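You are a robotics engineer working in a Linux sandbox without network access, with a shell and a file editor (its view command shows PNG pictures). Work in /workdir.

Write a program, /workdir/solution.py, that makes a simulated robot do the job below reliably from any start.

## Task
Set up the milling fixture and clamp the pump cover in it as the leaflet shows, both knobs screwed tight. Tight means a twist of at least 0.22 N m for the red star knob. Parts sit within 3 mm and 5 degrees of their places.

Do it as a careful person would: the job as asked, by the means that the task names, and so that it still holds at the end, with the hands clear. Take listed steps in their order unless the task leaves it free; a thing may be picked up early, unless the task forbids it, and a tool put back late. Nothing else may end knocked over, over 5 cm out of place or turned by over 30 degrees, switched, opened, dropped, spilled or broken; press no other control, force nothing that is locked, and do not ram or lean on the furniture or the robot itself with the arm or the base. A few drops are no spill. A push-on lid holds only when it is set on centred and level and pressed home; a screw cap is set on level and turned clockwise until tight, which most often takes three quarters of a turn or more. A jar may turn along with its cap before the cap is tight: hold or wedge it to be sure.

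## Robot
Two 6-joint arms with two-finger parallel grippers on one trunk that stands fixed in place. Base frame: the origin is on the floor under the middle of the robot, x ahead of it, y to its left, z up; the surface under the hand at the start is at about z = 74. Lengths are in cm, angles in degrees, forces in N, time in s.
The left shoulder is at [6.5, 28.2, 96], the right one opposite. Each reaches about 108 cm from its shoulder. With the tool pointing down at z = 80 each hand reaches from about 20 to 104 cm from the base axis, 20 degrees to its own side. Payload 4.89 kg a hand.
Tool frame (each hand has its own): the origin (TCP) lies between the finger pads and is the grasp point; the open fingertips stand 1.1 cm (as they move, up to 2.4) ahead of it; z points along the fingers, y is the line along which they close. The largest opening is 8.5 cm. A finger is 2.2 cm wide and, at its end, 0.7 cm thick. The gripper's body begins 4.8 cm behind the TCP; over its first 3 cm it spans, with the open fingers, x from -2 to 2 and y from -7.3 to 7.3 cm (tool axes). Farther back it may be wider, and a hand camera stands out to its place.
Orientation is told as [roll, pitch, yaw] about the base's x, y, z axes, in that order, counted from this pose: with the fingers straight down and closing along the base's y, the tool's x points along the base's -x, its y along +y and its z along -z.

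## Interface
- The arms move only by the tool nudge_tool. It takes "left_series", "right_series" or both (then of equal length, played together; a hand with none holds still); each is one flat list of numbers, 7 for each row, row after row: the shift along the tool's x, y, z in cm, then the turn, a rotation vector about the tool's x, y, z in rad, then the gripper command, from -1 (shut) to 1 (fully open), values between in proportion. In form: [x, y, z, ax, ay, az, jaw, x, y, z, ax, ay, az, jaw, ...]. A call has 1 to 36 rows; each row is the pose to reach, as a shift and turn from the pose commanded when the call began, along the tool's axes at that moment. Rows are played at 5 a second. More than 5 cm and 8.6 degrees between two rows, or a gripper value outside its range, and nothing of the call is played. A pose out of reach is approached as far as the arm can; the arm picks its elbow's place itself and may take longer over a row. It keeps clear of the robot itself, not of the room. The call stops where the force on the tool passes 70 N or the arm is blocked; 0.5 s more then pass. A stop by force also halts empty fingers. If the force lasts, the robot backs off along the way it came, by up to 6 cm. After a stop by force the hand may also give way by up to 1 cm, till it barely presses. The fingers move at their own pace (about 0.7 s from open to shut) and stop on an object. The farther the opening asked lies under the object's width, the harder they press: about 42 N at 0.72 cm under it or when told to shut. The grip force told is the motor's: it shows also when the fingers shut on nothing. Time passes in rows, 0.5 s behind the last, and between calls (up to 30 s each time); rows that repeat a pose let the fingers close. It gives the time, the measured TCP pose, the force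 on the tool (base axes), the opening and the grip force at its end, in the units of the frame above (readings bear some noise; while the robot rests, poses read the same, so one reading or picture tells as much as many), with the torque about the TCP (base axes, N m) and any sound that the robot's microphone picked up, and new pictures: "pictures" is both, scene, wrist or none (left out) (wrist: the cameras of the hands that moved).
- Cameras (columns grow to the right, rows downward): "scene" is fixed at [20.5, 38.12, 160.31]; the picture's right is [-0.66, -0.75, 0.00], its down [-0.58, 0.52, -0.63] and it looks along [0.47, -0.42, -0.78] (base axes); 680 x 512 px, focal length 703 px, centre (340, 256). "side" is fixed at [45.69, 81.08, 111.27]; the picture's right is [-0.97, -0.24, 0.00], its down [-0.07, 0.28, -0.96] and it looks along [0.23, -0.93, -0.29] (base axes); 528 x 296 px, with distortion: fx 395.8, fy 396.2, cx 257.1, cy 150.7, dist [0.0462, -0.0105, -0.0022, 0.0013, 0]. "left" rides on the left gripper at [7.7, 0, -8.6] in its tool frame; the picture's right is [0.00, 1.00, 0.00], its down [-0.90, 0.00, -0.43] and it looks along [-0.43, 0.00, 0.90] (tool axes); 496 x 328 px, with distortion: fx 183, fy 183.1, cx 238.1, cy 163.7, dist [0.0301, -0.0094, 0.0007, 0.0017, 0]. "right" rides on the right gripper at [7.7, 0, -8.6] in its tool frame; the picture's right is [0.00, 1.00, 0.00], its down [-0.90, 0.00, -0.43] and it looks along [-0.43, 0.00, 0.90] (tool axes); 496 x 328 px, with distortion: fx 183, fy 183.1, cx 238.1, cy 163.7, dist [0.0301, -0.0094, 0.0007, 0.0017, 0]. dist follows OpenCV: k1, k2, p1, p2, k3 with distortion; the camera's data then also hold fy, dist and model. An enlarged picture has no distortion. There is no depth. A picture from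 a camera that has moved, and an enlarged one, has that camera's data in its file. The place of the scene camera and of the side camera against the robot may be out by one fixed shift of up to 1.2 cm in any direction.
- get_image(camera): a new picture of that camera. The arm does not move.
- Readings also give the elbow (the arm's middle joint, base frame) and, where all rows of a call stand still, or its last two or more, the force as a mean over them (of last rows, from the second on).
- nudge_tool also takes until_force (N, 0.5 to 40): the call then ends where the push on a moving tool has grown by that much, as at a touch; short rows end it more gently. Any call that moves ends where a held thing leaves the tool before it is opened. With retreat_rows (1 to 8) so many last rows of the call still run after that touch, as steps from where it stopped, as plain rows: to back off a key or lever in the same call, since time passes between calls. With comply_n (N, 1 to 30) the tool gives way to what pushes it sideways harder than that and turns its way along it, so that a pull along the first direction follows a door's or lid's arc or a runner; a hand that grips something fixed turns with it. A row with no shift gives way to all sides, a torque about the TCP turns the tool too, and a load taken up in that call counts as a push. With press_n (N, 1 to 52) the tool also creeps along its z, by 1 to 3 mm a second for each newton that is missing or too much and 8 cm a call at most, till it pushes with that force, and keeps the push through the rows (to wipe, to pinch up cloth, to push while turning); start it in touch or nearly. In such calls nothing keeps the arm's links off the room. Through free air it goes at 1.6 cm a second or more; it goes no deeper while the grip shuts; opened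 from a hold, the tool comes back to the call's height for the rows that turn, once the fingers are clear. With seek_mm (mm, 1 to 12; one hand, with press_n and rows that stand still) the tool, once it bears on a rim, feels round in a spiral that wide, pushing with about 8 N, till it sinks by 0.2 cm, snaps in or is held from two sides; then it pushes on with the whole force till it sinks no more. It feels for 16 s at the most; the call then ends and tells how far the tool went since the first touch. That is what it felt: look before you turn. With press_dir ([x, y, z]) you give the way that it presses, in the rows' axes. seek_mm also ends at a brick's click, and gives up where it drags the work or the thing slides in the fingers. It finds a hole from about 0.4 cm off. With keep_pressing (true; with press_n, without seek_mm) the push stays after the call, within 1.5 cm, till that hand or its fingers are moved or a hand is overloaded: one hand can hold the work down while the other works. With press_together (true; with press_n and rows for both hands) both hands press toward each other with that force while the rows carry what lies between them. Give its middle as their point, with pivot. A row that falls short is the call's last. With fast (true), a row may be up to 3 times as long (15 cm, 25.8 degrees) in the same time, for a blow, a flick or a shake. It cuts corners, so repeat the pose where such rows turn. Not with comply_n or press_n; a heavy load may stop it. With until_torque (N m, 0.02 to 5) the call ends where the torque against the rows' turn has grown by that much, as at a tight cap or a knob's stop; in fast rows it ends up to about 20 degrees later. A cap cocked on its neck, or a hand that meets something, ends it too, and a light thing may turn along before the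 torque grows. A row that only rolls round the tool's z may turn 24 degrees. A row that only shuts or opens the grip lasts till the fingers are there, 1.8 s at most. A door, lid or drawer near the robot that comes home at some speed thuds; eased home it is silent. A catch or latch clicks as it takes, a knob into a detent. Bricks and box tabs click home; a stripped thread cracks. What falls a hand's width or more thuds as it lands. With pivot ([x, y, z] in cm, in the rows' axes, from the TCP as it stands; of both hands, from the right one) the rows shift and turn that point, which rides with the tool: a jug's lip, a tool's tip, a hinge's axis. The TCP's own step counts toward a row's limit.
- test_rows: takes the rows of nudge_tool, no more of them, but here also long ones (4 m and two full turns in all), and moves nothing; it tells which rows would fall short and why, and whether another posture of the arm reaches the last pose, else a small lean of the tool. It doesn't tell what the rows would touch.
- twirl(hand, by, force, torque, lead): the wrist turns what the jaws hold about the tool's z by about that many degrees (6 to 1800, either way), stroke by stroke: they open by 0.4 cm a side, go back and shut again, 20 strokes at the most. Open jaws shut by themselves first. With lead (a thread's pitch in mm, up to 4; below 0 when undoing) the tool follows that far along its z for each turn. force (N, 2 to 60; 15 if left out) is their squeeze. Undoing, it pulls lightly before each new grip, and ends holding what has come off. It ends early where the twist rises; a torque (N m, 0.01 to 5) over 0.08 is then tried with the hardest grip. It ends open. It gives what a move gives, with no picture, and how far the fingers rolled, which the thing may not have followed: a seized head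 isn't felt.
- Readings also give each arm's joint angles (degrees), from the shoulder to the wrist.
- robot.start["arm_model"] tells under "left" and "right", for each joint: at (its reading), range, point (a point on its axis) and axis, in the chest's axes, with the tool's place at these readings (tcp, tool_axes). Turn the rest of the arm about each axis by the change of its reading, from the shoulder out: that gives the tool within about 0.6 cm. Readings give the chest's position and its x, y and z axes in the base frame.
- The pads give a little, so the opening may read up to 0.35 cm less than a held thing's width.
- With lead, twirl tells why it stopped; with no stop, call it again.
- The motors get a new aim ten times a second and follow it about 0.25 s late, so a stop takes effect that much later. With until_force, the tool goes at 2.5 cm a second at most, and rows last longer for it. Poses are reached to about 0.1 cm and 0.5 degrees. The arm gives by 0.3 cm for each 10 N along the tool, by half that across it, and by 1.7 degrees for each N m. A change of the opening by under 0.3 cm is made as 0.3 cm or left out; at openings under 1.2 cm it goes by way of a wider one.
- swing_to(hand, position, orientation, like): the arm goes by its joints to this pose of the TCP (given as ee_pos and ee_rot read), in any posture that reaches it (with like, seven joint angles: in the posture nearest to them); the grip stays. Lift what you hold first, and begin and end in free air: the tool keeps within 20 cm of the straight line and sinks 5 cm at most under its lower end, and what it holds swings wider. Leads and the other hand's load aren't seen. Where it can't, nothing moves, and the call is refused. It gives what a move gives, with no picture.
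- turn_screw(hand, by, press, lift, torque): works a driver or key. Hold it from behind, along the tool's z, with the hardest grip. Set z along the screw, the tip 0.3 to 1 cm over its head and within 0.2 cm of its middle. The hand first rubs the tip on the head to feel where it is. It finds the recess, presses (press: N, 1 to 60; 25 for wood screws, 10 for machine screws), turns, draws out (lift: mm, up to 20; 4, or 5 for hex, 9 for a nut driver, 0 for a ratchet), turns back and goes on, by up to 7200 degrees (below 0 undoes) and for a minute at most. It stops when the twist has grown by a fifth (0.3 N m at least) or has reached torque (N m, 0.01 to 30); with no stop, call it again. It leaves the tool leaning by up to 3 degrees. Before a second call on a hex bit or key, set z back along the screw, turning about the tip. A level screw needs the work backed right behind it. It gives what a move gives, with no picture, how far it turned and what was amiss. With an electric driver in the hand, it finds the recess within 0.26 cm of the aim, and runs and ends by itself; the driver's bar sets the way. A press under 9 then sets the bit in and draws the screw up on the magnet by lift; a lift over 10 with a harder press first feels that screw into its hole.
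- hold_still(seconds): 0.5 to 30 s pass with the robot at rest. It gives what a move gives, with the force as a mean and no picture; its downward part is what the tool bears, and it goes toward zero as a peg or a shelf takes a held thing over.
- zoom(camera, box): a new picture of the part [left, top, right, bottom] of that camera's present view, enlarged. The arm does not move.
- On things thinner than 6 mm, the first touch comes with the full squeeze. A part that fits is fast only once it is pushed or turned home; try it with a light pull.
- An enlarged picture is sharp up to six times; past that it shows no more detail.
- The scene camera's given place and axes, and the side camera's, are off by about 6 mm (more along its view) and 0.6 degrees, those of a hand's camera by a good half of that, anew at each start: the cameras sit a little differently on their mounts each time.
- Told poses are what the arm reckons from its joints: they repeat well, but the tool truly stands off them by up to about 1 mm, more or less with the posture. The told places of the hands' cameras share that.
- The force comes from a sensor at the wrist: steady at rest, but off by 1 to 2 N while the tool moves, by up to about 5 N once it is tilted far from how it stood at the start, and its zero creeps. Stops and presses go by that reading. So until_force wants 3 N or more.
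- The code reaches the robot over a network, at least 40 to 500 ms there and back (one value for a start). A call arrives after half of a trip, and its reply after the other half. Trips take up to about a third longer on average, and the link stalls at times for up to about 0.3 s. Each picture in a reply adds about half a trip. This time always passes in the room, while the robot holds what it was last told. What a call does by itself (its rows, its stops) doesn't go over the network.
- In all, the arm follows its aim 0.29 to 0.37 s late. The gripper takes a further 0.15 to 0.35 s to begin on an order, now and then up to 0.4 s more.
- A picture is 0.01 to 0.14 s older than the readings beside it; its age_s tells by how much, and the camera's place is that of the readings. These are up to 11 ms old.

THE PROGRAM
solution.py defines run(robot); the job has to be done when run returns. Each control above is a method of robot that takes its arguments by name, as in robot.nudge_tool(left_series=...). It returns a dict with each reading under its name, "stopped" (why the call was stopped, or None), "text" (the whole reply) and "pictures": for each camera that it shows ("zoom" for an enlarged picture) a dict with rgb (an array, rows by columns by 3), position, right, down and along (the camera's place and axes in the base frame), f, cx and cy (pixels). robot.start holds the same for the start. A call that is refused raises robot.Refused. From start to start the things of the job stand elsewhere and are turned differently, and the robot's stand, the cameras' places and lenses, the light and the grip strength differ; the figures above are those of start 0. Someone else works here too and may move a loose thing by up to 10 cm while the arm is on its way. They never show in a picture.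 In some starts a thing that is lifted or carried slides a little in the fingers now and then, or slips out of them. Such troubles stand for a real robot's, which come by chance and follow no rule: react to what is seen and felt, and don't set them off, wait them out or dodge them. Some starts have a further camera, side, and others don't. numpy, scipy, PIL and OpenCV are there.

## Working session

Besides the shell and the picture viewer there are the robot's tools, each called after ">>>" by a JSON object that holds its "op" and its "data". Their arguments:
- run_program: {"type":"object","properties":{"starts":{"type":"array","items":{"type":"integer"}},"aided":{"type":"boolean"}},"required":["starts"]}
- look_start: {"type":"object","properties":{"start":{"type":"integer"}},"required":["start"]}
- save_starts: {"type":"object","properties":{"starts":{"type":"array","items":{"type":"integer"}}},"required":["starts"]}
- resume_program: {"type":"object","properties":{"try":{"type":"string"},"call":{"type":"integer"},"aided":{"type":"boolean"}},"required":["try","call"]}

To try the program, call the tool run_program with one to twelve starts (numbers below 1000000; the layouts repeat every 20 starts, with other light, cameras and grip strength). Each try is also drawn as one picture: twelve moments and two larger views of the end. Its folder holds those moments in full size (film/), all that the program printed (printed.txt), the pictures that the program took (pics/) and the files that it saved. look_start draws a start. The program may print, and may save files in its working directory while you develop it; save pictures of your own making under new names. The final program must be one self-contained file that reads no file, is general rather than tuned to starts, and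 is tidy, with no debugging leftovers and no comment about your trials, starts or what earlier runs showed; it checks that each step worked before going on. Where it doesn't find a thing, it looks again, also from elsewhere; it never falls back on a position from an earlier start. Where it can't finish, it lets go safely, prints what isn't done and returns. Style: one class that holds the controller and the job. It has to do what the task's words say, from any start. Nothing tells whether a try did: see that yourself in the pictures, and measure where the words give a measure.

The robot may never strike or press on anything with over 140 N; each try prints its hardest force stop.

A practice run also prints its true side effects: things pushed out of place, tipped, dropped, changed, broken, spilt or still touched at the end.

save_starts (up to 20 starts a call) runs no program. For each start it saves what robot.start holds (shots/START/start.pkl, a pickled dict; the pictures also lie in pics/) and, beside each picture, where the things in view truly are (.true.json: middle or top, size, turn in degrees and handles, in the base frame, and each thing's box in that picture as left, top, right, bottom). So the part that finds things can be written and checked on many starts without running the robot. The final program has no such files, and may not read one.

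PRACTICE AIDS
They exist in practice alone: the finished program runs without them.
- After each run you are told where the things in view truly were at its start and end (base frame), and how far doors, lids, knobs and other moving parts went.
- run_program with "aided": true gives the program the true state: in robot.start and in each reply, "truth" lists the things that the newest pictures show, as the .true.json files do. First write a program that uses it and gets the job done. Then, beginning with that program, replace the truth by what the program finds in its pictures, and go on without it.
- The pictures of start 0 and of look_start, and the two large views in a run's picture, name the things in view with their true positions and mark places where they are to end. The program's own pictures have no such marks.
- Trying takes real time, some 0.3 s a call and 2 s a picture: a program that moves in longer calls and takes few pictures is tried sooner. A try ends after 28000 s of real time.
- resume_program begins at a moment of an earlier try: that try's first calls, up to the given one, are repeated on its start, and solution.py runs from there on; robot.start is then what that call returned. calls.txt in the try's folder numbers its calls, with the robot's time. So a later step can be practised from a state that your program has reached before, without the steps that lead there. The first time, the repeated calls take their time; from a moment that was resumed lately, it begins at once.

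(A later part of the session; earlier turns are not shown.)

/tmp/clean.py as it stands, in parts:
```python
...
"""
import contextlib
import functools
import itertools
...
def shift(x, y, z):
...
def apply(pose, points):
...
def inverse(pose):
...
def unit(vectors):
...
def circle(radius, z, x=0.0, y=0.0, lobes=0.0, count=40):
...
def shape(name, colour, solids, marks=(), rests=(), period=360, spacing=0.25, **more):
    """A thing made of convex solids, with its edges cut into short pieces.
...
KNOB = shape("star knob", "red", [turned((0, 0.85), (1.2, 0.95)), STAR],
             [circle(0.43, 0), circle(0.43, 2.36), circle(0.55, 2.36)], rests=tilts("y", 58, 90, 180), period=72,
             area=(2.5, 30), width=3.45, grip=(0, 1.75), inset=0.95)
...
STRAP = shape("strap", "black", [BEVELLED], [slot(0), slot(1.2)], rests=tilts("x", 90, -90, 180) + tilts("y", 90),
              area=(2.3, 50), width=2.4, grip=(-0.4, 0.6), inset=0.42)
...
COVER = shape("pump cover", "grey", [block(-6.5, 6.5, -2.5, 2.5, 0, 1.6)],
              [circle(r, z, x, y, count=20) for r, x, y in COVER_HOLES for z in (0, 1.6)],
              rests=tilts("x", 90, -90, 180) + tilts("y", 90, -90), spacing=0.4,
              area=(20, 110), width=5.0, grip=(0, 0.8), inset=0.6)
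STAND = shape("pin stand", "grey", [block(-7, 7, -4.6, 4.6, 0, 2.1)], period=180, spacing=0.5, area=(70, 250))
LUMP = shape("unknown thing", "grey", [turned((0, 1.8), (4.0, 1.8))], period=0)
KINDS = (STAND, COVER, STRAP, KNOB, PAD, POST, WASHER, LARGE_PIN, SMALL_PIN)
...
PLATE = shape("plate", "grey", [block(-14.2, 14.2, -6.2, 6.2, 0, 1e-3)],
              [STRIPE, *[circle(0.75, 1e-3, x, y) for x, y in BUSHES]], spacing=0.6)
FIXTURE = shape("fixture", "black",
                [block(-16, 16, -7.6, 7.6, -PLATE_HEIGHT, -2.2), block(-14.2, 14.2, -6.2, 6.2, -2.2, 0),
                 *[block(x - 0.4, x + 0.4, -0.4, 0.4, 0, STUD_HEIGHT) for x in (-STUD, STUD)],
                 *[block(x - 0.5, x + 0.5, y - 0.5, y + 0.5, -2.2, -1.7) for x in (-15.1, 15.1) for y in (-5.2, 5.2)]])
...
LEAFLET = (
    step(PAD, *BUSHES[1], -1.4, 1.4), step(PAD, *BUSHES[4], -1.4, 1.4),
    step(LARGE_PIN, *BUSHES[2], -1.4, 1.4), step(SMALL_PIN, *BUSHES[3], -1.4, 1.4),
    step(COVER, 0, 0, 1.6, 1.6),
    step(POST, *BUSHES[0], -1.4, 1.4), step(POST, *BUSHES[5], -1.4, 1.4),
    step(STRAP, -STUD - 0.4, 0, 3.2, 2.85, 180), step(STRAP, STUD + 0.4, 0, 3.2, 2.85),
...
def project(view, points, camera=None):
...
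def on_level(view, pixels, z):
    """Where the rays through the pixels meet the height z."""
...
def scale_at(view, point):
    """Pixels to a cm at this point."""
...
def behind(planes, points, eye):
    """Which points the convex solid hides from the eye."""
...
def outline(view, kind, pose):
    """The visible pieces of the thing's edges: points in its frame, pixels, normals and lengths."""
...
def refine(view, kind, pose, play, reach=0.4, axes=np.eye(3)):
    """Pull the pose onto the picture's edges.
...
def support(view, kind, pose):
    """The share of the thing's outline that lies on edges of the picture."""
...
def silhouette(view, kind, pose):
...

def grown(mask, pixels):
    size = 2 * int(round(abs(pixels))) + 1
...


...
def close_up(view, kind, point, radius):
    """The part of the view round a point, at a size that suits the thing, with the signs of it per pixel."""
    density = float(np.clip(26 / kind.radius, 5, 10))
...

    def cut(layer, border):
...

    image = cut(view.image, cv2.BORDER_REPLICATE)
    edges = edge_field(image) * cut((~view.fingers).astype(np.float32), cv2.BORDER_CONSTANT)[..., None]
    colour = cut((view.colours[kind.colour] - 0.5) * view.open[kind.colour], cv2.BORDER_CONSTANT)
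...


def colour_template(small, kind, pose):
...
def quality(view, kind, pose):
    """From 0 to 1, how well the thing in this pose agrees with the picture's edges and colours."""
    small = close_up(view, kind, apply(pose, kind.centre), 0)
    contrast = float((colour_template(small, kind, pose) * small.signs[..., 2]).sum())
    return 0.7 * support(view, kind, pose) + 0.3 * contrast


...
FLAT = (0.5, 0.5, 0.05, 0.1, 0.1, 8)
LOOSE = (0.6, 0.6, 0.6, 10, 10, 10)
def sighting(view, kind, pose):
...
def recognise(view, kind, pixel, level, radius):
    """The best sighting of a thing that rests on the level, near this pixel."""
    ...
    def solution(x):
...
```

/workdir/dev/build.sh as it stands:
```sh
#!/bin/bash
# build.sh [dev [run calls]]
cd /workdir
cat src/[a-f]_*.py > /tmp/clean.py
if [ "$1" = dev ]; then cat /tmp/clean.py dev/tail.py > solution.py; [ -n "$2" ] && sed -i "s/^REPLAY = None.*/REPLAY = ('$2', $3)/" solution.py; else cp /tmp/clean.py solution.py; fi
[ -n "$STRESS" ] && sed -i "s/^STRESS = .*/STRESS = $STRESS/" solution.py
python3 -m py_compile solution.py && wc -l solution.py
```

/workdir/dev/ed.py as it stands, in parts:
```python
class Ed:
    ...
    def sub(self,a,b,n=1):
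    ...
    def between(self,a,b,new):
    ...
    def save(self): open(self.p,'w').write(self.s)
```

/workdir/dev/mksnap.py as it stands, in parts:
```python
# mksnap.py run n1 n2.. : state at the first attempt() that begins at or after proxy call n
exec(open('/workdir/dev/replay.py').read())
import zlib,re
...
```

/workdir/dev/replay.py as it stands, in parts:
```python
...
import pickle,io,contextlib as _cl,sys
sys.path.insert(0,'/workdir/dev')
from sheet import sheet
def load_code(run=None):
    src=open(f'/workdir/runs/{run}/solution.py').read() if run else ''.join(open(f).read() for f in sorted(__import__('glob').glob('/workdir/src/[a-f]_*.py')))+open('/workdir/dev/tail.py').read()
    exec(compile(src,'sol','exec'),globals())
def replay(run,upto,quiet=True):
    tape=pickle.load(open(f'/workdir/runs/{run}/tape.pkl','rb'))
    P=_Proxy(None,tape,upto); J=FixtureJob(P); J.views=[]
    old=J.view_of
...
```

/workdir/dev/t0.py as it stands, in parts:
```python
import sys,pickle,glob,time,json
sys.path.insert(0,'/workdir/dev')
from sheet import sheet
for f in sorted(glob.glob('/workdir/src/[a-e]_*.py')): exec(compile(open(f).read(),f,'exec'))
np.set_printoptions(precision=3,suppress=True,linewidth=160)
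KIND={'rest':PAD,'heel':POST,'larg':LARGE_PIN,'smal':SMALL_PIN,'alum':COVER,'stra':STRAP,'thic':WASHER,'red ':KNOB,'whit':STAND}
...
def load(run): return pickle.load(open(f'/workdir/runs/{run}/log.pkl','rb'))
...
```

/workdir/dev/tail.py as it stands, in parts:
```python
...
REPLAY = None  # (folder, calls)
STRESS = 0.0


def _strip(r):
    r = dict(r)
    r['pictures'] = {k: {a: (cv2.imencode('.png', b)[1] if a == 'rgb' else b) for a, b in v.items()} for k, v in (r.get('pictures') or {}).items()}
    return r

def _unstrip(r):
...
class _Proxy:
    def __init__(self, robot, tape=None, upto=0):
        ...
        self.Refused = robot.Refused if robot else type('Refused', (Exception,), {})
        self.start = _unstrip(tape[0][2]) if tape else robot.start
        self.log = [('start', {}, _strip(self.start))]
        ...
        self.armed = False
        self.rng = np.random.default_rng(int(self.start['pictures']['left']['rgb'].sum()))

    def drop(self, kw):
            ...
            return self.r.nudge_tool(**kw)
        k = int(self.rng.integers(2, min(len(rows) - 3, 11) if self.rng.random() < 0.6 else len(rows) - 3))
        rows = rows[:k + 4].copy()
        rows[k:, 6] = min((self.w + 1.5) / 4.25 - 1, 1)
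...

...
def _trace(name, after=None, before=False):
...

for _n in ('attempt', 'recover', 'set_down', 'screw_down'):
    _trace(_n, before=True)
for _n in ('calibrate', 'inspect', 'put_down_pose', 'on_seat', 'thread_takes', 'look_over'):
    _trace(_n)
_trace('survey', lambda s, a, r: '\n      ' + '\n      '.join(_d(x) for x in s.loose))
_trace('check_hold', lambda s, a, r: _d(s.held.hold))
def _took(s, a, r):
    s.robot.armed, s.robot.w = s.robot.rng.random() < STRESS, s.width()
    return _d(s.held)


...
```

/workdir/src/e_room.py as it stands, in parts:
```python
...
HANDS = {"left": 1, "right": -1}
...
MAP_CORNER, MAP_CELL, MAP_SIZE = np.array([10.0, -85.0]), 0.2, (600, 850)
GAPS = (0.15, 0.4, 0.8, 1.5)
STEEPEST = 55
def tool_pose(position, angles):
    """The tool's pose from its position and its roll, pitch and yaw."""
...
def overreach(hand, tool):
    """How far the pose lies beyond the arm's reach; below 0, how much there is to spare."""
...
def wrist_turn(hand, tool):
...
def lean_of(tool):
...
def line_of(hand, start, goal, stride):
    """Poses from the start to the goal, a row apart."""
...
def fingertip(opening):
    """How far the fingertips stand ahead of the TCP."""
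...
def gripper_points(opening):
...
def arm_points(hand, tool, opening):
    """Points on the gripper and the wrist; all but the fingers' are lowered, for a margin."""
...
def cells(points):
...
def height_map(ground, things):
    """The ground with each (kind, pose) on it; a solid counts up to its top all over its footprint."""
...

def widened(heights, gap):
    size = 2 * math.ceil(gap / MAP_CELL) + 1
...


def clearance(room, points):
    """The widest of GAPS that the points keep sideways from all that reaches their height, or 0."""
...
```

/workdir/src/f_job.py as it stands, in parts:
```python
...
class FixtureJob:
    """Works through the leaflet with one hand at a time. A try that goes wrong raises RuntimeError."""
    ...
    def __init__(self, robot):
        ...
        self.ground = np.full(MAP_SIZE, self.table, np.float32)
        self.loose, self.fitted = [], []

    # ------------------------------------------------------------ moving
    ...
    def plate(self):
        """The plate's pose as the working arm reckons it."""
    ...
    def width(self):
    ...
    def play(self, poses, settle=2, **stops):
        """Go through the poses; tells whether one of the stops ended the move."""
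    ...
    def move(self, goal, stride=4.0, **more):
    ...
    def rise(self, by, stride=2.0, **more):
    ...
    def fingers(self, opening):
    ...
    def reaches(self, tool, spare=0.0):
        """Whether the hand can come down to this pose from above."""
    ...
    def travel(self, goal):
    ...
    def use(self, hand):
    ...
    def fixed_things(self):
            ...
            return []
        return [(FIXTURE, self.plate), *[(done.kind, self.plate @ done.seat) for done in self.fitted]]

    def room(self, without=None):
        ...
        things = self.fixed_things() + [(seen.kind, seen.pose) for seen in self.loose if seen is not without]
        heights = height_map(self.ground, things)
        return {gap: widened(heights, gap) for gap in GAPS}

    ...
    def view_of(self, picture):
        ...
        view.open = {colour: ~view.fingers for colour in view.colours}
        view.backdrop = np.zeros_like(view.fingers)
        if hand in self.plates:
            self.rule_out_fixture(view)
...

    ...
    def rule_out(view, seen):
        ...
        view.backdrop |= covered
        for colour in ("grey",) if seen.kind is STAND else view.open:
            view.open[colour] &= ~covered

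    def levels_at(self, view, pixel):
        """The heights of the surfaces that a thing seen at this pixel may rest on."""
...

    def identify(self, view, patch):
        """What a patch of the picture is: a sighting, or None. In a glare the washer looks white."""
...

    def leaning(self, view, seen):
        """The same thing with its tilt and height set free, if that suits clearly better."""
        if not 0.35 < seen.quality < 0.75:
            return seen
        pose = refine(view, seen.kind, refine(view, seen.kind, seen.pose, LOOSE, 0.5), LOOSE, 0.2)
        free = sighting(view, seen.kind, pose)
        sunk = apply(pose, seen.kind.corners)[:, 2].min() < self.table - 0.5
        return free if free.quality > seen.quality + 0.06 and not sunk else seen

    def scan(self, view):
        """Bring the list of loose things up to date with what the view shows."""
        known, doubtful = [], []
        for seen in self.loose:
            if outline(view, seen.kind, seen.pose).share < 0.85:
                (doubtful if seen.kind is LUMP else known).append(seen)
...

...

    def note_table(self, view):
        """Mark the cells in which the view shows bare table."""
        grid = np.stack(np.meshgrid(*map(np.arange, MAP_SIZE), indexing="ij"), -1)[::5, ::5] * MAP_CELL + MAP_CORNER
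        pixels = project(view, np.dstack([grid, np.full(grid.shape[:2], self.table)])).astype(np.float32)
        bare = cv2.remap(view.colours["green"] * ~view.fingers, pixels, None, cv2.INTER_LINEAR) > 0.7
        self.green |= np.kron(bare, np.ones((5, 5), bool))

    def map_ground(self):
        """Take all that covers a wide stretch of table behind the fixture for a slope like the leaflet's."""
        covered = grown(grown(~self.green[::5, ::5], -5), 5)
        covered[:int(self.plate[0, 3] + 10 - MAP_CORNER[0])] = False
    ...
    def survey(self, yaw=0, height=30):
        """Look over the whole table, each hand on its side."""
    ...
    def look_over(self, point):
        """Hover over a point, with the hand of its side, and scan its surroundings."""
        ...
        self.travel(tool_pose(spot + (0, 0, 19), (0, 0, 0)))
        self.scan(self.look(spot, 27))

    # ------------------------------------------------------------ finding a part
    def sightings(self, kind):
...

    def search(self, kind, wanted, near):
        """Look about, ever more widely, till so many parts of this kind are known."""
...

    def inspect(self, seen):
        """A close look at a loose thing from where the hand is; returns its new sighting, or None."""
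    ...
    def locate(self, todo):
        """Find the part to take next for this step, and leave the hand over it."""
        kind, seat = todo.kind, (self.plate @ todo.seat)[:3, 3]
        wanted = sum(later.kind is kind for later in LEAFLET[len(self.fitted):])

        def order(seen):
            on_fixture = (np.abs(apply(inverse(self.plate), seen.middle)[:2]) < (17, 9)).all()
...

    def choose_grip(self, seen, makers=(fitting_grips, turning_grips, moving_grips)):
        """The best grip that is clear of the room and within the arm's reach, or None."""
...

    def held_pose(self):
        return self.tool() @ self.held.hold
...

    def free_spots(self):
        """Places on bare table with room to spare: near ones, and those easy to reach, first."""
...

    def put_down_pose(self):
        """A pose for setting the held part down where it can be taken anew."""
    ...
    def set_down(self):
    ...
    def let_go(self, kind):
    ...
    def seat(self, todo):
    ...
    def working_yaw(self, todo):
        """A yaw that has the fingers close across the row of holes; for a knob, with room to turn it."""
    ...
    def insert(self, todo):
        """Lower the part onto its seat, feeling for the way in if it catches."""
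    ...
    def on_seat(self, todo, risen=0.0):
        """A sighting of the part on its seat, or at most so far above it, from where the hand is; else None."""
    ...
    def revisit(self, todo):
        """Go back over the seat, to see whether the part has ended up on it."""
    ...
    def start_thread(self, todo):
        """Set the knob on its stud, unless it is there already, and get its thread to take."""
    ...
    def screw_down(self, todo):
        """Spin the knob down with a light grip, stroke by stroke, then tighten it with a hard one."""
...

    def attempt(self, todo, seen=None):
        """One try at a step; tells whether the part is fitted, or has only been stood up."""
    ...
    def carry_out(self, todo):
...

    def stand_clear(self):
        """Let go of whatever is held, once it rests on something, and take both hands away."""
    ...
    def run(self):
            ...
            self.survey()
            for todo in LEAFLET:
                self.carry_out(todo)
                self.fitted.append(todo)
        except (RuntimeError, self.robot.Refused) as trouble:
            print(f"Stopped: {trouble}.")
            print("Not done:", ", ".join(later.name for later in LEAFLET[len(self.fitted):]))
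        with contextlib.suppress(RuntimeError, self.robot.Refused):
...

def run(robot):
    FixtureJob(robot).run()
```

View /tmp/s.png

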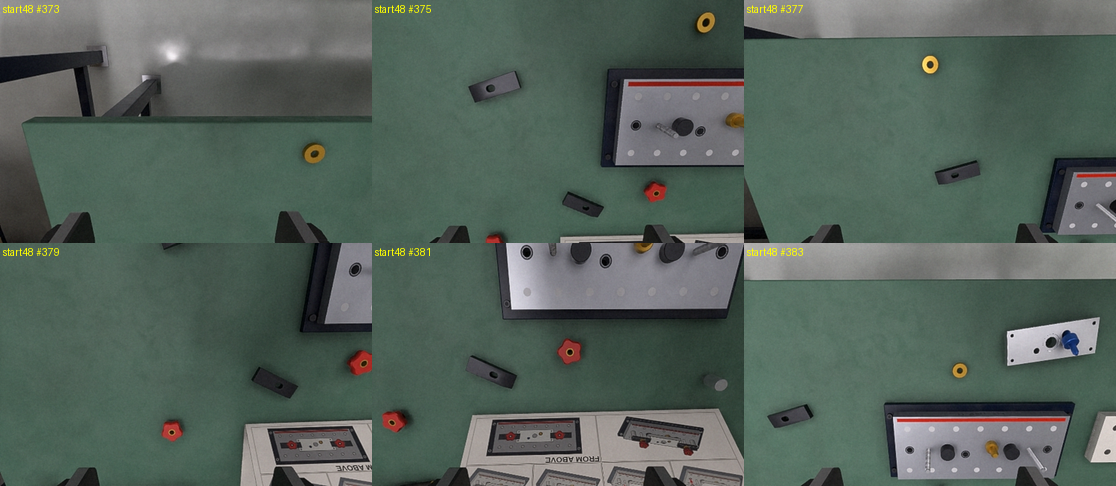

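```bash
cd /workdir; cp -r src /tmp/src_014; python3 - <<'E'
import sys; sys.path.insert(0,'/workdir/dev')
from ed import Ed
e=Ed('e_room.py')
e.sub('''GAPS = (0.15,''','''MAP_GRID = np.stack(np.meshgrid(*map(np.arange, MAP_SIZE), indexing="ij"), -1) * MAP_CELL + MAP_CORNER
GAPS = (0.15,''')
e.sub('''def widened(heights, gap):''','''def mapped(view, mask, z):
    """The cells of the map that show in the mask at the height z."""
    pixels = project(view, np.dstack([MAP_GRID, np.full(MAP_SIZE, z)])).astype(np.float32)
    return cv2.remap(mask.astype(np.uint8), pixels, None, cv2.INTER_NEAREST) > 0


def widened(heights, gap):''')
e.s=e.s.rstrip('\n')+'''


def pressing_poses(kind, pose):
    """Poses in which the shut fingertips bear on a part from above, the highest and most central first."""
    points, middle, found = apply(pose, kind.points), apply(pose, kind.centre), []
    for yaw, dx, dy in itertools.product(range(0, 360, 30), *[np.linspace(-0.8, 0.8, 9) * kind.radius] * 2):
        tool = tool_pose(middle + (dx, dy, 0), (0, 0, yaw))
        x, y, z = apply(inverse(tool), points).T
        firm, near = (z[(np.abs(x) < 1.1 + margin) & (np.abs(y) < 0.7 + margin)] for margin in (-0.35, 0.15))
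        if len(firm) > 3 and firm.min() < near.min() + 0.2:
            found.append((near.min() + 0.4 * math.hypot(dx, dy), tool @ shift(0, 0, near.min() - fingertip(0))))
    return [tool for _, tool in sorted(found, key=lambda pair: pair[0])]


'''
e.save()

e=Ed('d_find.py')
e.sub("cut((~view.fingers).astype(np.float32), cv2.BORDER_CONSTANT)[..., None]","cut(view.lines.astype(np.float32), cv2.BORDER_CONSTANT)[..., None]")
e.sub('''    """From 0 to 1, how well the thing in this pose agrees with the picture's edges and colours."""
    small = close_up(view, kind, apply(pose, kind.centre), 0)
    contrast = float((colour_template(small, kind, pose) * small.signs[..., 2]).sum())
    return 0.7 * support(view, kind, pose) + 0.3 * contrast
''','''    """From 0 to 1, how well the thing in this pose agrees with the picture's edges and, where they tell, colours."""
    small, inside = close_up(view, kind, apply(pose, kind.centre), 0), silhouette(view, kind, pose)
    contrast = float((colour_template(small, kind, pose) * small.signs[..., 2]).sum())
    blends_in = (inside & view.backdrop & ~view.open[kind.colour]).sum() / max(inside.sum(), 1)
    return 0.7 * support(view, kind, pose) + 0.3 * (contrast + 0.3 * blends_in)
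''')
e.save()

e=Ed('f_job.py')
e.sub('''        self.loose, self.fitted = [], []
''','''        self.clutter = np.zeros(MAP_SIZE, bool)
        self.loose = []
        self.fitted = {}
        self.misses = []
''')
e.sub("for done in self.fitted]]","for done in self.fitted.values()]]")
e.sub('''        heights = height_map(self.ground, things)
''','''        heights = height_map(np.maximum(self.ground, self.table + 3 * self.clutter, dtype=np.float32), things)
''')
e.sub('''        view.backdrop = np.zeros_like(view.fingers)
''','''        view.lines, view.backdrop = ~view.fingers, np.zeros_like(view.fingers)
''')
e.sub('''for colour in ("grey",) if seen.kind is STAND else view.open:''','''for colour in ("grey",) if seen.kind in (STAND, COVER) else view.open:'''.replace("seen.kind in (STAND, COVER)","seen.kind.radius > 5"))
e.between("    def levels_at(","    def identify",'''    def platforms(self):
        """The loose things that are wide enough for a part to land on."""
        return [(seen.kind, seen.pose) for seen in self.loose if seen.kind.radius > 5]

    def levels_at(self, view, pixel):
        """The heights of the surfaces that a thing seen at this pixel may rest on."""
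        heights = height_map(np.full(MAP_SIZE, self.table, np.float32), self.fixed_things() + self.platforms())
        below = {z: float(heights[cells(on_level(view, pixel, z))]) for z in self.table + np.arange(1, 10, 0.5)}
        return sorted({level for z, level in below.items() if 0 < z - level < 1.6})

''')
e.between("    def leaning(","    def scan",'''    def leaning(self, view, seen):
        """The same thing with its tilt and height set free, if that suits clearly better."""
        if not 0.35 < seen.quality < 0.75:
            return seen
        ray, found = unit(seen.middle - view.camera[:3, 3]), []
        for farther in (0, 1.2, -1.2):
            pose = refine(view, seen.kind, shift(*ray * farther) @ seen.pose, LOOSE, 0.5)
            pose = refine(view, seen.kind, pose, LOOSE, 0.2)
            if apply(pose, seen.kind.corners)[:, 2].min() > self.table - 0.5:
                found.append(sighting(view, seen.kind, pose))
        return max((free for free in found if free.quality > seen.quality + 0.06), default=seen,
                   key=lambda free: free.quality)

''')
e.between("    def note_table(","    def map_ground",'''    def note_table(self, view):
        self.green |= mapped(view, (view.colours["green"] > 0.7) & ~view.fingers, self.table)

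    def note_clutter(self, view, spot):
        """Mark what shows round the spot besides the table and the known things."""
        margin = 0.3 * scale_at(view, spot)
        strange = grown(grown((view.colours["green"] < 0.2) & ~view.backdrop & ~view.fingers, -margin), margin)
        self.clutter = mapped(view, strange, self.table + 1) & (np.linalg.norm(MAP_GRID - spot[:2], axis=2) < 10)

''')
e.sub('''        self.scan(self.look(spot, 27))
''','''        view = self.look(spot, 27)
        self.scan(view)
        self.note_clutter(view, spot)
        return view
''')
e.between("    def search(self","    def inspect",'''    def comb(self, kind):
        """Look for a part by its edges alone, on the fixture and the other things that may have its colour."""
        for platform, pose in [(FIXTURE, self.plate), *self.platforms()]:
            view = self.look_over(pose[:3, 3])
            known = self.fixed_things() + [(seen.kind, seen.pose) for seen in self.loose if seen.kind is not LUMP]
            edges = np.concatenate([outline(view, *thing).pixels for thing in [(PLATE, self.plate), *known]])
            view.lines &= ~paint_dots(view, edges, 0.25 * scale_at(view, pose[:3, 3]))
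            stride = max(5.0, kind.radius)
            rows = [np.linspace(-half, half, 2 * math.ceil(2 * half / stride) + 1)[1::2]
                    for half in platform.corners.max(0)[:2]]
            pixels = project(view, apply(pose, [(x, y, 1.5) for x, y in itertools.product(*rows)]))
            found = [recognise(view, kind, pixel, level, 0.7 * stride)
                     for pixel in pixels for level in self.levels_at(view, pixel)]
            for seen in sorted(found, key=lambda seen: -seen.quality)[:5]:
                seen = self.leaning(view, seen)
                twins = [apply(place, kind.centre) for other, place in known if other is kind]
                if seen.quality > 0.62 and all(np.linalg.norm(seen.middle - twin) > 1.6 for twin in twins):
                    self.loose.append(seen)
                    return

    def search(self, kind, wanted, near):
        """Look about, ever more widely, till so many parts of this kind are known."""
        def lumps():
            for lump in sorted(self.sightings(LUMP), key=lambda lump: np.linalg.norm(lump.middle - near))[:4]:
                if np.linalg.norm(lump.middle - near) < 25:
                    yield functools.partial(self.look_over, lump.middle)

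        for look in itertools.chain([lambda: self.look_over(near)], lumps(), [lambda: self.comb(kind), self.survey],
                                    lumps(), [lambda: self.survey(70, 24), lambda: self.survey(-70, 24)]):
            if len(self.sightings(kind)) >= wanted:
                return
            look()

''')
e.sub("for later in LEAFLET[len(self.fitted):])\n\n        def order","for later in self.pending())\n\n        def order")
e.between("    def choose_grip(","    def held_pose",'''    def is_overhung(self, seen):
        """Whether the part reaches under the fitted cover or a fitted strap, which it would lift along."""
        points = apply(shift(0, 0, 0.3) @ seen.pose, seen.kind.points)
        return any(behind(kind.planes[0], apply(inverse(pose), points), np.array([0, 0, 1000])).any()
                   for kind, pose in self.fixed_things()[1:] if kind.period == 360)

    def has_missed(self, tool):
        """Whether a grip much like this one has already gone wrong."""
        return any(np.linalg.norm(tool[:3, 3] - miss[:3, 3]) < 1 and abs(tool[:3, 1] @ miss[:3, 1]) > 0.9
                   for miss in self.misses)

    def is_clear(self, room, tool, opening):
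        """The room that the hand has in this pose; 0 where it has none, or where the arm cannot take it."""
        if lean_of(tool) > STEEPEST + 1 or wrist_turn(self.hand, tool) > 155 or overreach(self.hand, tool) > -1:
            return 0
        return 0 if self.has_missed(tool) else clearance(room, arm_points(self.hand, tool, opening))

    def choose_grip(self, seen, makers=(fitting_grips, turning_grips, moving_grips)):
        """The best grip that is clear of the room and within the arm's reach, or None."""
        room = self.room(without=seen)
        for maker in () if self.is_overhung(seen) else makers:
            found, tried = [], []
            for grip in maker(seen.kind, seen.pose):
                grip.tool = seen.pose @ inverse(grip.hold)
                gap, lean = self.is_clear(room, grip.tool, grip.width + 1), lean_of(grip.tool)
                if gap:
                    grip.cost += 0.3 / gap * (1 + lean / 30) + wrist_turn(self.hand, grip.tool) / 300 + lean / 100
                    found.append(grip)
            for grip in sorted(found, key=lambda grip: grip.cost):
                if len(tried) < 8 and all(np.abs(grip.tool - tool)[:3, :3].max() > 0.2 for tool in tried):
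                    tried.append(grip.tool)
                    if self.reaches(grip.tool):
                        return grip
        return None

    def take(self, seen, grip):
        """Come down over a loose part, make sure that it is still there, and grip it."""
        kind = seen.kind
        self.opening[self.hand] = grip.width + 1
        lowest = apply(grip.tool, gripper_points(round(grip.width, 1)))[:, 2].min()
        self.travel(shift(0, 0, apply(seen.pose, kind.corners)[:, 2].max() + 1.5 - lowest) @ grip.tool)
        view = self.look(seen.middle, 2 * kind.radius + 2)
        now = self.leaning(view, sighting(view, kind, refine(view, kind, seen.pose, FLAT, 0.5)))
        tool = now.pose @ inverse(grip.hold)
        self.loose = [other for other in self.loose if other is not seen] + [now]
        if now.quality < 0.55 or (np.abs(tool - grip.tool) > (0.3, 0.3, 0.3, 0.9)).any():
            raise RuntimeError(f"the {kind.name} is not as it was seen before")
        tool[2, 3] = max(tool[2, 3], grip.tool[2, 3])
        self.misses.append(tool)
        over = shift(0, 0, self.aim[self.hand][2, 3] - 0.5 - tool[2, 3]) @ tool
        way = line_of(self.hand, self.aim[self.hand], over, 0.4) + line_of(self.hand, over, tool, 0.45)
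        if self.play(way, settle=1, until_force=7) and self.tool()[2, 3] > tool[2, 3] + 0.25:
            raise RuntimeError(f"the fingers met something on their way to the {kind.name}")
        self.fingers(0)
        if abs(self.width() - grip.width + 0.05) > 0.4:
            raise RuntimeError(f"the fingers did not get hold of the {kind.name}")
        grip.hold, self.held, self.misses = inverse(self.tool()) @ now.pose, grip, []
        self.loose.pop()

    def drag(self, seen):
        """Press the shut fingertips on a part that cannot be gripped, and draw it into the open."""
        room, points = self.room(without=seen), apply(seen.pose, seen.kind.points)
        level, inland = points[:, 2].min() + 0.5, unit(self.work_spot() - seen.middle)

        def hindrance(way):
            inside = [room[GAPS[0]][cells(points + way * share)] > np.maximum(points[:, 2], level)
                      for share in (0.25, 0.5, 0.75, 1)]
            beside = widened(room[GAPS[-1]], 1)[cells(points + way)] > level
            return 4 * np.mean(inside) + np.mean(beside) - 0.02 * way @ inland

        tools = pressing_poses(seen.kind, seen.pose)
        for way, tool in itertools.product(sorted(circle(2.5, 0, count=16), key=hindrance)[:5], tools):
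            if all(self.is_clear(room, shift(*way * share) @ tool, 0) for share in (0, 0.5, 1)) and self.reaches(tool):
                break
        else:
            raise RuntimeError(f"the hands cannot get at the {seen.kind.name}")
        self.opening[self.hand] = 0
        self.travel(shift(0, 0, 1.5) @ tool)
        self.move(shift(0, 0, -0.5) @ tool, 0.15, settle=0, until_force=3.5)
        self.move(shift(*way) @ self.aim[self.hand], 0.2, settle=0, press_n=5, until_force=18)
        self.rise(4)
        self.misses.append(tool)
        self.last_seen = seen.middle + way

''')
e.between("    def free_spots(","    def put_down_pose",'''    def work_spot(self):
        """A place on the table beside the fixture, easy to reach and far from the table's edge."""
        return np.array([min(self.plate[0, 3] - 3, 64), 28 * HANDS[self.hand], self.table])

    def free_spots(self):
        """Places on bare table with room to spare: near ones, and those near the work spot, first."""
        inland = grown(grown(self.green[::5, ::5], 4), -12)
        crowded = widened(self.room()[GAPS[-1]], self.held.kind.radius + 1.5)
        spots = [np.array([x, y * HANDS[self.hand], self.table]) for x in range(30, 96, 3) for y in range(-9, 49, 3)]
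        spots = [spot for spot in spots
                 if inland[tuple(np.array(cells(spot)) // 5)] and crowded[cells(spot)] < self.table + 0.1]
        here, best = self.tool()[:3, 3], self.work_spot()
        return sorted(spots, key=lambda spot: np.linalg.norm(spot - here) + np.sum(((spot - best) / (3, 6, 1)) ** 2))

''')
e.between("    def attempt(self","    def stand_clear",'''    def pending(self):
        return [todo for todo in LEAFLET if todo.name not in self.fitted]

    def square_straps(self):
        """A falling part may swing a strap that is not clamped yet; the fingers set it straight by its heel."""
        for strap, washer, knob in (LEAFLET[-6::2], LEAFLET[-5::2]):
            if strap.name not in self.fitted or knob.name in self.fitted or self.revisit(strap):
                continue
            heel = tool_pose(apply(self.seat(strap), (2.5, 0, 0.5 + fingertip(STRAP.width))),
                             (0, 0, self.working_yaw(strap)))
            self.opening[self.hand] = 7
            self.travel(shift(0, 0, 3) @ heel)
            if not self.move(heel, 0.3, until_force=5):
                self.fingers(STRAP.width - 0.3)
            self.let_go(STRAP)
            if not self.revisit(strap):
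                del self.fitted[strap.name]
                self.fitted.pop(washer.name, None)

    def recover(self, todo):
        """After a try that did not fit its part: empty the hand, and see whether the part is on its seat anyway."""
        if self.held:
            self.set_down()
        self.fingers(min(self.width() + 1.2, 8.5))
        self.rise(max(self.table + 16 - self.tool()[2, 3], 0))
        if np.linalg.norm((self.last_seen - self.plate[:3, 3])[:2]) < 24:
            self.square_straps()
        return self.revisit(todo) if np.linalg.norm((self.last_seen - self.seat(todo)[:3, 3])[:2]) < 3 else None

    def attempt(self, todo, seen):
        """One try at a step; tells whether the part is fitted, or has only been stood up or moved."""
        grip = self.choose_grip(seen)
        if grip is None and abs(seen.middle[1]) < 25:
            self.use(next(hand for hand in HANDS if hand != self.hand))
            grip = self.choose_grip(seen)
        if grip is None:
            self.drag(self.locate(todo))
            return False
        self.take(seen, grip)
        if grip.purpose != "fit":
            self.set_down()
            return False
        self.last_seen = self.seat(todo)[:3, 3]
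        if todo.kind is KNOB:
            self.start_thread(todo)
            self.screw_down(todo)
        else:
            self.insert(todo)
        self.let_go(todo.kind)
        if not self.on_seat(todo):
            raise RuntimeError(f"the {todo.name} is not on its seat")
        return True

    def work(self):
        """Do the steps in their order, each till its part is seen on its seat."""
        tries, done = collections.Counter(), True
        while self.pending():
            todo = self.pending()[0]
            tries[todo.name] += 1
            if tries[todo.name] > self.TRIES:
                raise RuntimeError(f"the {todo.name} could not be fitted")
            try:
                seen = None if done else self.recover(todo)
                if todo is self.pending()[0]:
                    done = bool(seen and todo.kind is not KNOB) or self.attempt(todo, seen or self.locate(todo))
            except RuntimeError as trouble:
                print(f"Trying again: {trouble}.")
                done = False
            if done:
                self.fitted[todo.name] = todo

''')
e.sub('''            for todo in LEAFLET:
                self.carry_out(todo)
                self.fitted.append(todo)
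''','''            self.work()
''')
e.sub('''", ".join(later.name for later in LEAFLET[len(self.fitted):]))''','''", ".join(todo.name for todo in self.pending()))''')
e.save()
Ed('a_head.py').sub("import contextlib\n","import collections\nimport contextlib\n").save()
Ed('d_find.py').sub('''def grown(mask''','''def paint_dots(view, pixels, radius):
    canvas = np.zeros(view.image.shape[:2], bool)
    canvas[tuple(np.round(pixels).astype(int).T[::-1])] = True
    return grown(canvas, radius)


def grown(mask''').save()

t=open('/workdir/dev/tail.py').read()
t=t.replace("STRESS = 0.0\n","STRESS = 0.0\nSNAP = None\nOVER = 0.3\nSTEPS = 99\nDROPS = 99\nSEED = 0\n")
t=t.replace("self.rng = np.random.default_rng(int(self.start['pictures']['left']['rgb'].sum()))","self.rng = np.random.default_rng(SEED + int(self.start['pictures']['left']['rgb'].sum()))\n        self.extra = 0")
t=t.replace("self.start = _unstrip(tape[0][2]) if tape else robot.start","self.start = _unstrip(tape[0][2]) if tape else robot.start")
t=t.replace('''        k = int(self.rng.integers(2, min(len(rows) - 3, 11) if self.rng.random() < 0.6 else len(rows) - 3))
''','''        k = int(self.rng.integers(2, min(len(rows) - 3, 11)))
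        at = apply(inverse(self.job.plate), apply(self.job.aim[self.job.hand], rows[:-3, :3]))
        over = np.flatnonzero((np.abs(at[:, 0]) < 17) & (np.abs(at[:, 1]) < 9))
        if self.rng.random() < OVER and len(over) and over.max() > 3:
            k = int(self.rng.choice(over[over > 2]))
        self.extra += 1
''')
t=t.replace("s.robot.rng.random() < STRESS, s.width()","s.robot.rng.random() < STRESS and s.robot.extra < DROPS, s.width()")
t=t.replace("for _n in ('attempt', 'recover', 'set_down', 'screw_down'):","for _n in ('attempt', 'recover', 'set_down', 'screw_down', 'drag', 'comb', 'square_straps'):")
t=t.replace("for _n in ('calibrate', 'inspect', 'put_down_pose', 'on_seat', 'thread_takes', 'look_over'):","for _n in ('calibrate', 'inspect', 'put_down_pose', 'on_seat', 'thread_takes'):")
t=t.replace("_trace('survey'","_trace('look_over', lambda s, a, r: f'clutter {s.clutter.sum() * .04:.0f}')\n_trace('survey'")
i=t.index("def run(robot):")
t=t[:i]+'''import zlib as _z
_KEYS = 'hue mounts mount_error aim readings opening hand last_seen table plates green ground'.split()
_snaps = {}
_locate, _pending, _search = FixtureJob.locate, FixtureJob.pending, FixtureJob.search


def _snap(self, todo):
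    d = {k: getattr(self, k) for k in _KEYS}
    d['loose'] = [(s.kind.name, s.pose, s.quality) for s in self.loose]
    d['fitted'] = [i for i, s in enumerate(LEAFLET) if s.name in self.fitted]
    real = self.robot.n + self.robot.extra + self.robot.base
    _snaps[real] = _z.compress(_pk.dumps(d), 1)
    print(f'[{self.robot.t:.0f}s #{self.robot.n} {self.hand[0]}] SNAP {real} {todo.name}')
    if len(self.fitted) >= self.robot.until:
        raise SystemExit('steps done')
    return _locate(self, todo)


def _futile(self, kind, wanted, near):
    _search(self, kind, wanted, near)
    if len(self.sightings(kind)) < wanted and STRESS:
        raise SystemExit('NOT FOUND ' + kind.name)


FixtureJob.locate, FixtureJob.search = _snap, _futile


def _restore(job, blob):
    d = _pk.loads(_z.decompress(blob))
    kinds = {k.name: k for k in (*KINDS, LUMP)}
    job.loose = [SimpleNamespace(kind=kinds[n], pose=p, quality=q, middle=apply(p, kinds[n].centre)) for n, p, q in d.pop('loose')]
    job.fitted = {LEAFLET[i].name: LEAFLET[i] for i in d.pop('fitted')}
    vars(job).update(d)
    job.find_fixture = lambda: None
    job.survey = lambda: vars(job).pop('survey')


def run(robot):
    snap = SNAP and _pk.load(open(SNAP[0], 'rb'))
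    p = _Proxy(robot, _pk.load(open(f'/workdir/runs/{SNAP[2]}/tape.pkl', 'rb'))[:1] if SNAP else None)
    p.base = SNAP[1] if SNAP else 0
    with open('log.txt', 'w') as f, contextlib.redirect_stdout(f):
        try:
            p.job = job = FixtureJob(p)
            if SNAP:
                _restore(job, snap[SNAP[1]])
                job.state = robot.start
                p.log.append(('resume', SNAP, _strip(robot.start)))
                p.log[0], p.log[1:] = (*p.log[0], p.log[1]), []
            p.until = len(job.fitted) + STEPS
            job.run()
        except SystemExit as e:
            print('Stopped:', e)
        except Exception:
            print(_tb.format_exc())
        finally:
            print('END t', p.t, 'calls', p.n, 'cpu', round(_time.process_time()))
            _pk.dump(p.log, open('tape.pkl', 'wb'))
            _pk.dump(_snaps, open('snaps.pkl', 'wb'))
'''
open('/workdir/dev/tail.py','w').write(t)
open('/workdir/dev/build.sh','w').write('''#!/bin/bash
# build.sh [dev [NAME=value ...]]   (SNAP=run:call)
cd /workdir
cat src/[a-f]_*.py > /tmp/clean.py
if [ "$1" = dev ]; then cat /tmp/clean.py dev/tail.py > solution.py; shift
 for a in "$@"; do k=${a%%=*}; v=${a#*=}
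  if [ $k = SNAP ]; then r=${v%%:*}; n=${v#*:}; f=/workdir/runs/$r/snaps.pkl; [ -f $f ] || f=/workdir/snaps/${r}_$n.pkl; v="('$f', $n, '$r')"; fi
  sed -i "s|^$k = .*|$k = $v|" solution.py; done
else cp /tmp/clean.py solution.py; fi
python3 -m py_compile solution.py && wc -l solution.py
''')
r=open('/workdir/dev/replay.py').read()
r=r.replace("P=_Proxy(None,tape,upto); J=FixtureJob(P); J.views=[]","P=_Proxy(None,tape,upto); J=FixtureJob(P); J.views=[]; P.job=J; P.base=0; P.until=99\n    if len(tape[0])>3:\n        _,S,st=tape[0][3]; _restore(J,pickle.load(open(S[0],'rb'))[S[1]]); J.state=_unstrip(st)")
open('/workdir/dev/replay.py','w').write(r)
E
cat /tmp/snap1.txt /tmp/snap2.txt; ls snaps; dev/build.sh dev SNAP=014_start53:$(ls snaps | sed -n 's/014_start53_\(.*\).pkl/\1/p') STEPS=1; grep -n "^SNAP" solution.py
```

```text
done
done
014_start41_135.pkl
014_start53_143.pkl
014_start55_461.pkl
1753 solution.py
1567:SNAP = ('/workdir/snaps/014_start53_143.pkl', 143, '014_start53')
```

>>> {"op": "resume_program", "data": {"try": "014_start53", "call": 143}}

```text
start 53: the program ran to its end; ended at 490 s after 82 calls; force stops 0; side effects: none; picture: runs/015_start53/film.png
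truly, at the start (base frame, cm): rest pad middle [73.4, 29.6, 75.5], turned 5.0 degrees; heel post middle [66.0, 45.3, 76.3], turned -18.0 degrees; rest pad middle [45.0, 26.1, 75.5], turned -158.0 degrees; heel post middle [54.3, 17.2, 76.3], turned 54.0 degrees; large locating pin middle [49.5, 15.5, 76.3], turned 120.0 degrees; small locating pin middle [51.1, 6.4, 76.3], turned -134.0 degrees; aluminium pump cover middle [45.6, 0.6, 74.8], turned -90.0 degrees; strap clamp middle [52.1, -25.2, 74.6], turned 12.0 degrees; thick washer middle [42.8, -9.8, 74.4], turned 153.0 degrees; strap clamp middle [44.5, -19.2, 74.6], turned -16.0 degrees; thick washer middle [41.8, -24.1, 74.4], turned -90.0 degrees; red star knob middle [49.6, -6.6, 75.1], turned 108.0 degrees; red star knob middle [74.3, -15.8, 75.1], turned -43.0 degrees; white pin stand middle [61.5, 33.0, 75.0], turned -90.0 degrees; leaflet middle [93.1, 14.4, 87.3], turned -105.0 degrees
truly, at the end (base frame, cm): rest pad middle [62.5, 10.4, 77.5], turned 91.0 degrees; heel post middle [66.0, 45.3, 76.3], turned -18.0 degrees; rest pad middle [62.5, -0.4, 77.5], turned -77.0 degrees; heel post middle [54.3, 17.2, 76.3], turned 54.0 degrees; large locating pin middle [61.7, 7.0, 78.3], turned -20.0 degrees; small locating pin middle [63.4, 2.8, 78.3], turned 11.0 degrees; aluminium pump cover middle [45.6, 0.6, 74.8], turned -90.0 degrees; strap clamp middle [52.1, -25.2, 74.6], turned 12.0 degrees; thick washer middle [42.8, -9.8, 74.4], turned 153.0 degrees; strap clamp middle [44.5, -19.2, 74.6], turned -16.0 degrees; thick washer middle [41.8, -24.1, 74.4], turned -90.0 degrees; red star knob middle [49.6, -6.9, 75.1], turned 103.0 degrees; red star knob middle [74.3, -15.8, 75.1], turned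 -43.0 degrees; leaflet middle [93.1, 14.4, 87.3], turned -105.0 degrees; white pin stand middle [61.5, 33.0, 75.0], turned -90.0 degrees
```

```bash
cd /workdir; cut -c1-210 runs/015_start53/log.txt; cat /tmp/snap1.txt /tmp/snap2.txt; ls snaps
```

```text
[0s #0 l] SNAP 143 small pin (right)
  [332s #3 r] look_over([50.01 -3.68 75.09]) -> ns clutter 0
  [332s #4 r] inspect(<small pin [49.99 -3.72 75.09] tilt 90 yaw -53 q 0.74>) -> <small pin [50.03 -3.69 75.08] tilt 90 yaw -53 q 0.81> 
[332s #4 r] attempt(small pin (right), <small pin [50.03 -3.69 75.08] tilt 90 yaw -53 q 0.81>) ...
[339s #5 l] SNAP 148 small pin (right)
  [347s #8 r] look_over([50.03 -3.69 75.08]) -> ns clutter 0
  [347s #9 r] inspect(<small pin [49.99 -3.72 75.08] tilt 90 yaw -53 q 0.73>) -> <small pin [50.03 -3.68 75.07] tilt 90 yaw -53 q 0.80> 
[347s #9 r] drag(<small pin [50.03 -3.68 75.07] tilt 90 yaw -53 q 0.80>) ...
      #12 {'until_force': 3.5} rows 14 pos [49.98, -3.68, 78.37] F [-1.4, 0.1, 1.8] Tz -0.01 w 0.0 stopped in row 14 (right hand): the force on the tool changed by as much as was asked; the 
      #13 {'press_n': 5, 'until_force': 18} rows 13 pos [50.96, -1.35, 78.46] F [-0.7, -0.6, 6.2] Tz 0.01 w 0.0  
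[362s #14 r] recover(small pin (right)) ...
[365s #16 r] square_straps() ...
[365s #16 r] SNAP 159 small pin (right)
  [367s #18 r] look_over([50.03 -3.68 75.07]) -> ns clutter 0
  [367s #19 r] inspect(<small pin [50.59 -2.22 74.8 ] tilt 86 yaw -41 q 0.77>) -> <small pin [50.51 -2.19 75.1 ] tilt 90 yaw -46 q 0.82> 
[367s #19 r] attempt(small pin (right), <small pin [50.51 -2.19 75.1 ] tilt 90 yaw -46 q 0.82>) ...
[375s #20 l] SNAP 163 small pin (right)
  [383s #23 r] look_over([50.51 -2.19 75.1 ]) -> ns clutter 0
  [383s #24 r] inspect(<small pin [50.49 -2.18 75.09] tilt 90 yaw -47 q 0.75>) -> <small pin [50.54 -2.17 75.08] tilt 90 yaw -49 q 0.82> 
[383s #24 r] drag(<small pin [50.54 -2.17 75.08] tilt 90 yaw -49 q 0.82>) ...
      #27 {'until_force': 3.5} rows 14 pos [50.62, -2.19, 78.35] F [-1.3, 0.4, 1.6] Tz 0.0 w 0.0 stopped in row 14 (right hand): the force on the tool changed by as much as was asked; the 
      #28 {'press_n': 5, 'until_force': 18} rows 13 pos [52.37, -0.43, 78.36] F [-1.2, -1.2, 5.9] Tz 0.0 w 0.0  
[397s #29 r] recover(small pin (right)) ...
[400s #31 r] square_straps() ...
[400s #31 r] SNAP 174 small pin (right)
  [403s #33 r] look_over([50.54 -2.17 75.08]) -> ns clutter 0
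  [403s #34 r] inspect(<small pin [50.76 -1.68 75.1 ] tilt 90 yaw -52 q 0.76>) -> <small pin [50.8  -1.66 75.09] tilt 90 yaw -51 q 0.81> 
[403s #34 r] attempt(small pin (right), <small pin [50.8  -1.66 75.09] tilt 90 yaw -51 q 0.81>) ...
      #38 {'until_force': 7} rows 9 pos [52.01, -3.21, 76.94] F [-1.2, 0.5, 0.7] Tz 0.0 w 1.8  
  [416s #39 r] take(<small pin [50.8  -1.66 75.09] tilt 90 yaw -51 q 0.81>, <grip move at [52.05 -3.22 76.99] lean 0 yaw -51 pitch 0 w 0.8 cost 8.5>) -> None <grip move at [52.05 -3.22 76.99] lean 0 yaw -51 pit
[416s #39 r] set_down() ...
  [416s #41 r] put_down_pose() -> <[ 64.94 -20.76  76.97] tilt 180.0 yaw -172.4> 
  [420s #43 r] check_hold() -> True <[ 4.27 -0.03  1.98] tilt 90.3 yaw -163.7>
      #45 {'until_force': 3.5} rows 10 pos [64.91, -20.7, 76.96] F [-2.0, 0.2, 0.6] Tz 0.0 w 0.79  
[428s #47 r] recover(small pin (right)) ...
[432s #49 r] SNAP 192 small pin (right)
  [434s #51 r] look_over([ 62.96 -20.99  74.99]) -> ns clutter 0
  [434s #52 r] inspect(<small pin [ 62.91 -21.06  74.99] tilt 90 yaw -45 q 0.83>) -> <small pin [ 62.94 -21.05  74.97] tilt 90 yaw -44 q 0.85> 
[434s #52 r] attempt(small pin (right), <small pin [ 62.94 -21.05  74.97] tilt 90 yaw -44 q 0.85>) ...
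      #56 {'until_force': 7} rows 10 pos [63.38, -21.0, 76.82] F [-0.1, -1.7, 2.3] Tz -0.17 w 3.0  
  [444s #57 r] take(<small pin [ 62.94 -21.05  74.97] tilt 90 yaw -44 q 0.85>, <grip turn at [ 63.36 -20.99  76.78] lean 40 yaw 8 pitch -50 w 2.0 cost 3.1>) -> None <grip turn at [ 63.36 -20.99  76.78] lean 40 
[444s #57 r] set_down() ...
  [444s #59 r] put_down_pose() -> <[ 62.28 -22.7   76.9 ] tilt 130.0 yaw -112.4> 
  [451s #61 r] check_hold() -> True <[ 0.74 -0.02  3.41] tilt 131.5 yaw -179.8>
      #63 {'until_force': 3.5} rows 10 pos [62.2, -22.94, 76.81] F [-3.9, 1.4, -2.3] Tz -0.46 w 1.96  
[459s #65 r] recover(small pin (right)) ...
[462s #67 r] SNAP 210 small pin (right)
  [467s #69 r] look_over([ 63.   -21.02  76.34]) -> ns clutter 0
  [467s #70 r] inspect(<small pin [ 62.86 -21.25  76.34] tilt 1 yaw 67 q 0.82>) -> <small pin [ 62.86 -21.26  76.4 ] tilt 0 yaw 0 q 0.85> 
[467s #70 r] attempt(small pin (right), <small pin [ 62.86 -21.26  76.4 ] tilt 0 yaw 0 q 0.85>) ...
      #74 {'until_force': 7} rows 13 pos [62.85, -21.25, 78.05] F [-2.0, 0.6, 0.7] Tz 0.01 w 3.04  
  [477s #75 r] take(<small pin [ 62.86 -21.26  76.4 ] tilt 0 yaw 0 q 0.85>, <grip fit at [ 62.86 -21.26  78.06] lean 0 yaw 1 pitch 0 w 2.0 cost 0.2>) -> None <grip fit at [ 62.86 -21.26  78.06] lean 0 yaw 1 pit
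  [482s #77 r] check_hold() -> True <[-0.07 -0.    4.02] tilt 180.0 yaw -179.8>
      #79 {'until_force': 6} rows 12 pos [63.43, 2.73, 80.07] F [-0.9, 0.2, -0.1] Tz 0.01 w 1.96  
  [487s #79 r] insert(small pin (right)) -> None height -0.06
  [490s #82 r] on_seat(small pin (right)) -> <small pin [63.34  2.77 78.34] tilt 0 yaw -90 q 0.86> 
[490s #82 r] SNAP 225 pump cover (middle)
Stopped: steps done
END t 490.3 calls 82 cpu 20
done
done
done
done
done
done
014_start41_135.pkl
014_start44_166.pkl
014_start44_647.pkl
014_start48_453.pkl
014_start52_345.pkl
014_start53_143.pkl
014_start55_461.pkl
014_start55_515.pkl
```

```bash
cd /workdir; python3 - <<'E'
t=open('/workdir/dev/tail.py').read()
t=t.replace('''def run(robot):
    snap =''','''def _auto(robot):
    import glob
    best = []
    for f in glob.glob('/workdir/snaps/*.pkl'):
        (n, blob), = _pk.load(open(f, 'rb')).items()
        d = _pk.loads(_z.decompress(blob))
        best.append((sum(np.linalg.norm(d['aim'][h][:3, 3] - robot.start[h + '_ee_pos']) for h in HANDS) + abs(d.get('t', robot.start['t'] + 0.3) - robot.start['t']), f, n))
    _, f, n = min(best)
    return f, n, f.split('/')[-1].rsplit('_', 1)[0]


def run(robot):
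    global SNAP
    SNAP = _auto(robot) if robot.start['t'] > 1 else None
    snap =''')
t=t.replace("    d['fitted'] = [i for","    d['t'] = self.robot.t\n    d['fitted'] = [i for")
t=t.replace("            p.until = len","            print(SNAP)\n            p.until = len")
open('/workdir/dev/tail.py','w').write(t)
open('/workdir/dev/keep.py','w').write('''import sys,pickle
for a in sys.argv[1:]:
    r,n=a.split(':'); n=int(n)
    pickle.dump({n:pickle.load(open(f'/workdir/runs/{r}/snaps.pkl','rb'))[n]},open(f'/workdir/snaps/{r}_{n}.pkl','wb'))
''')
open('/workdir/dev/lg.py','w').write('''import sys,re,glob
# compact log: lg.py run [from to]
for d in sorted(glob.glob(f'/workdir/runs/{sys.argv[1]}*')):
    L=open(d+'/log.txt').read().split('\\n'); print('==',d)
    lo,hi=(int(sys.argv[2]),int(sys.argv[3])) if len(sys.argv)>3 else (0,10**6); n=0; V='-v' in sys.argv
    for l in L:
        m=re.search(r'#(\\d+)',l); n=int(m.group(1)) if m else n
        if not lo<=n<=hi: continue
        if not V and (re.search(r'look_over|recover\\(|square_straps|attempt\\(|put_down|set_down|check_hold\\(\\) -> True|insert\\(|^      <|screw_down|calibrate',l) and not re.search(r'clutter [1-9]',l) or l.startswith('      #') and 'STRESS' not in l and 'press_n' not in l and 'limit' not in l): continue
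        l=re.sub(r'inspect\\(<.*?>\\) ->','inspect',l); l=re.sub(r'take\\(<.*?>, <.*?>\\) -> None','take',l); l=re.sub(r'\\[\\d+s ','[',l); l=re.sub(r' +',' ',l).replace(': the held thing left the tool','')
        if 'slipped out' in l: continue
        print(l[:170])
''')
E
dev/build.sh dev STEPS=1
```

```text
1768 solution.py
```

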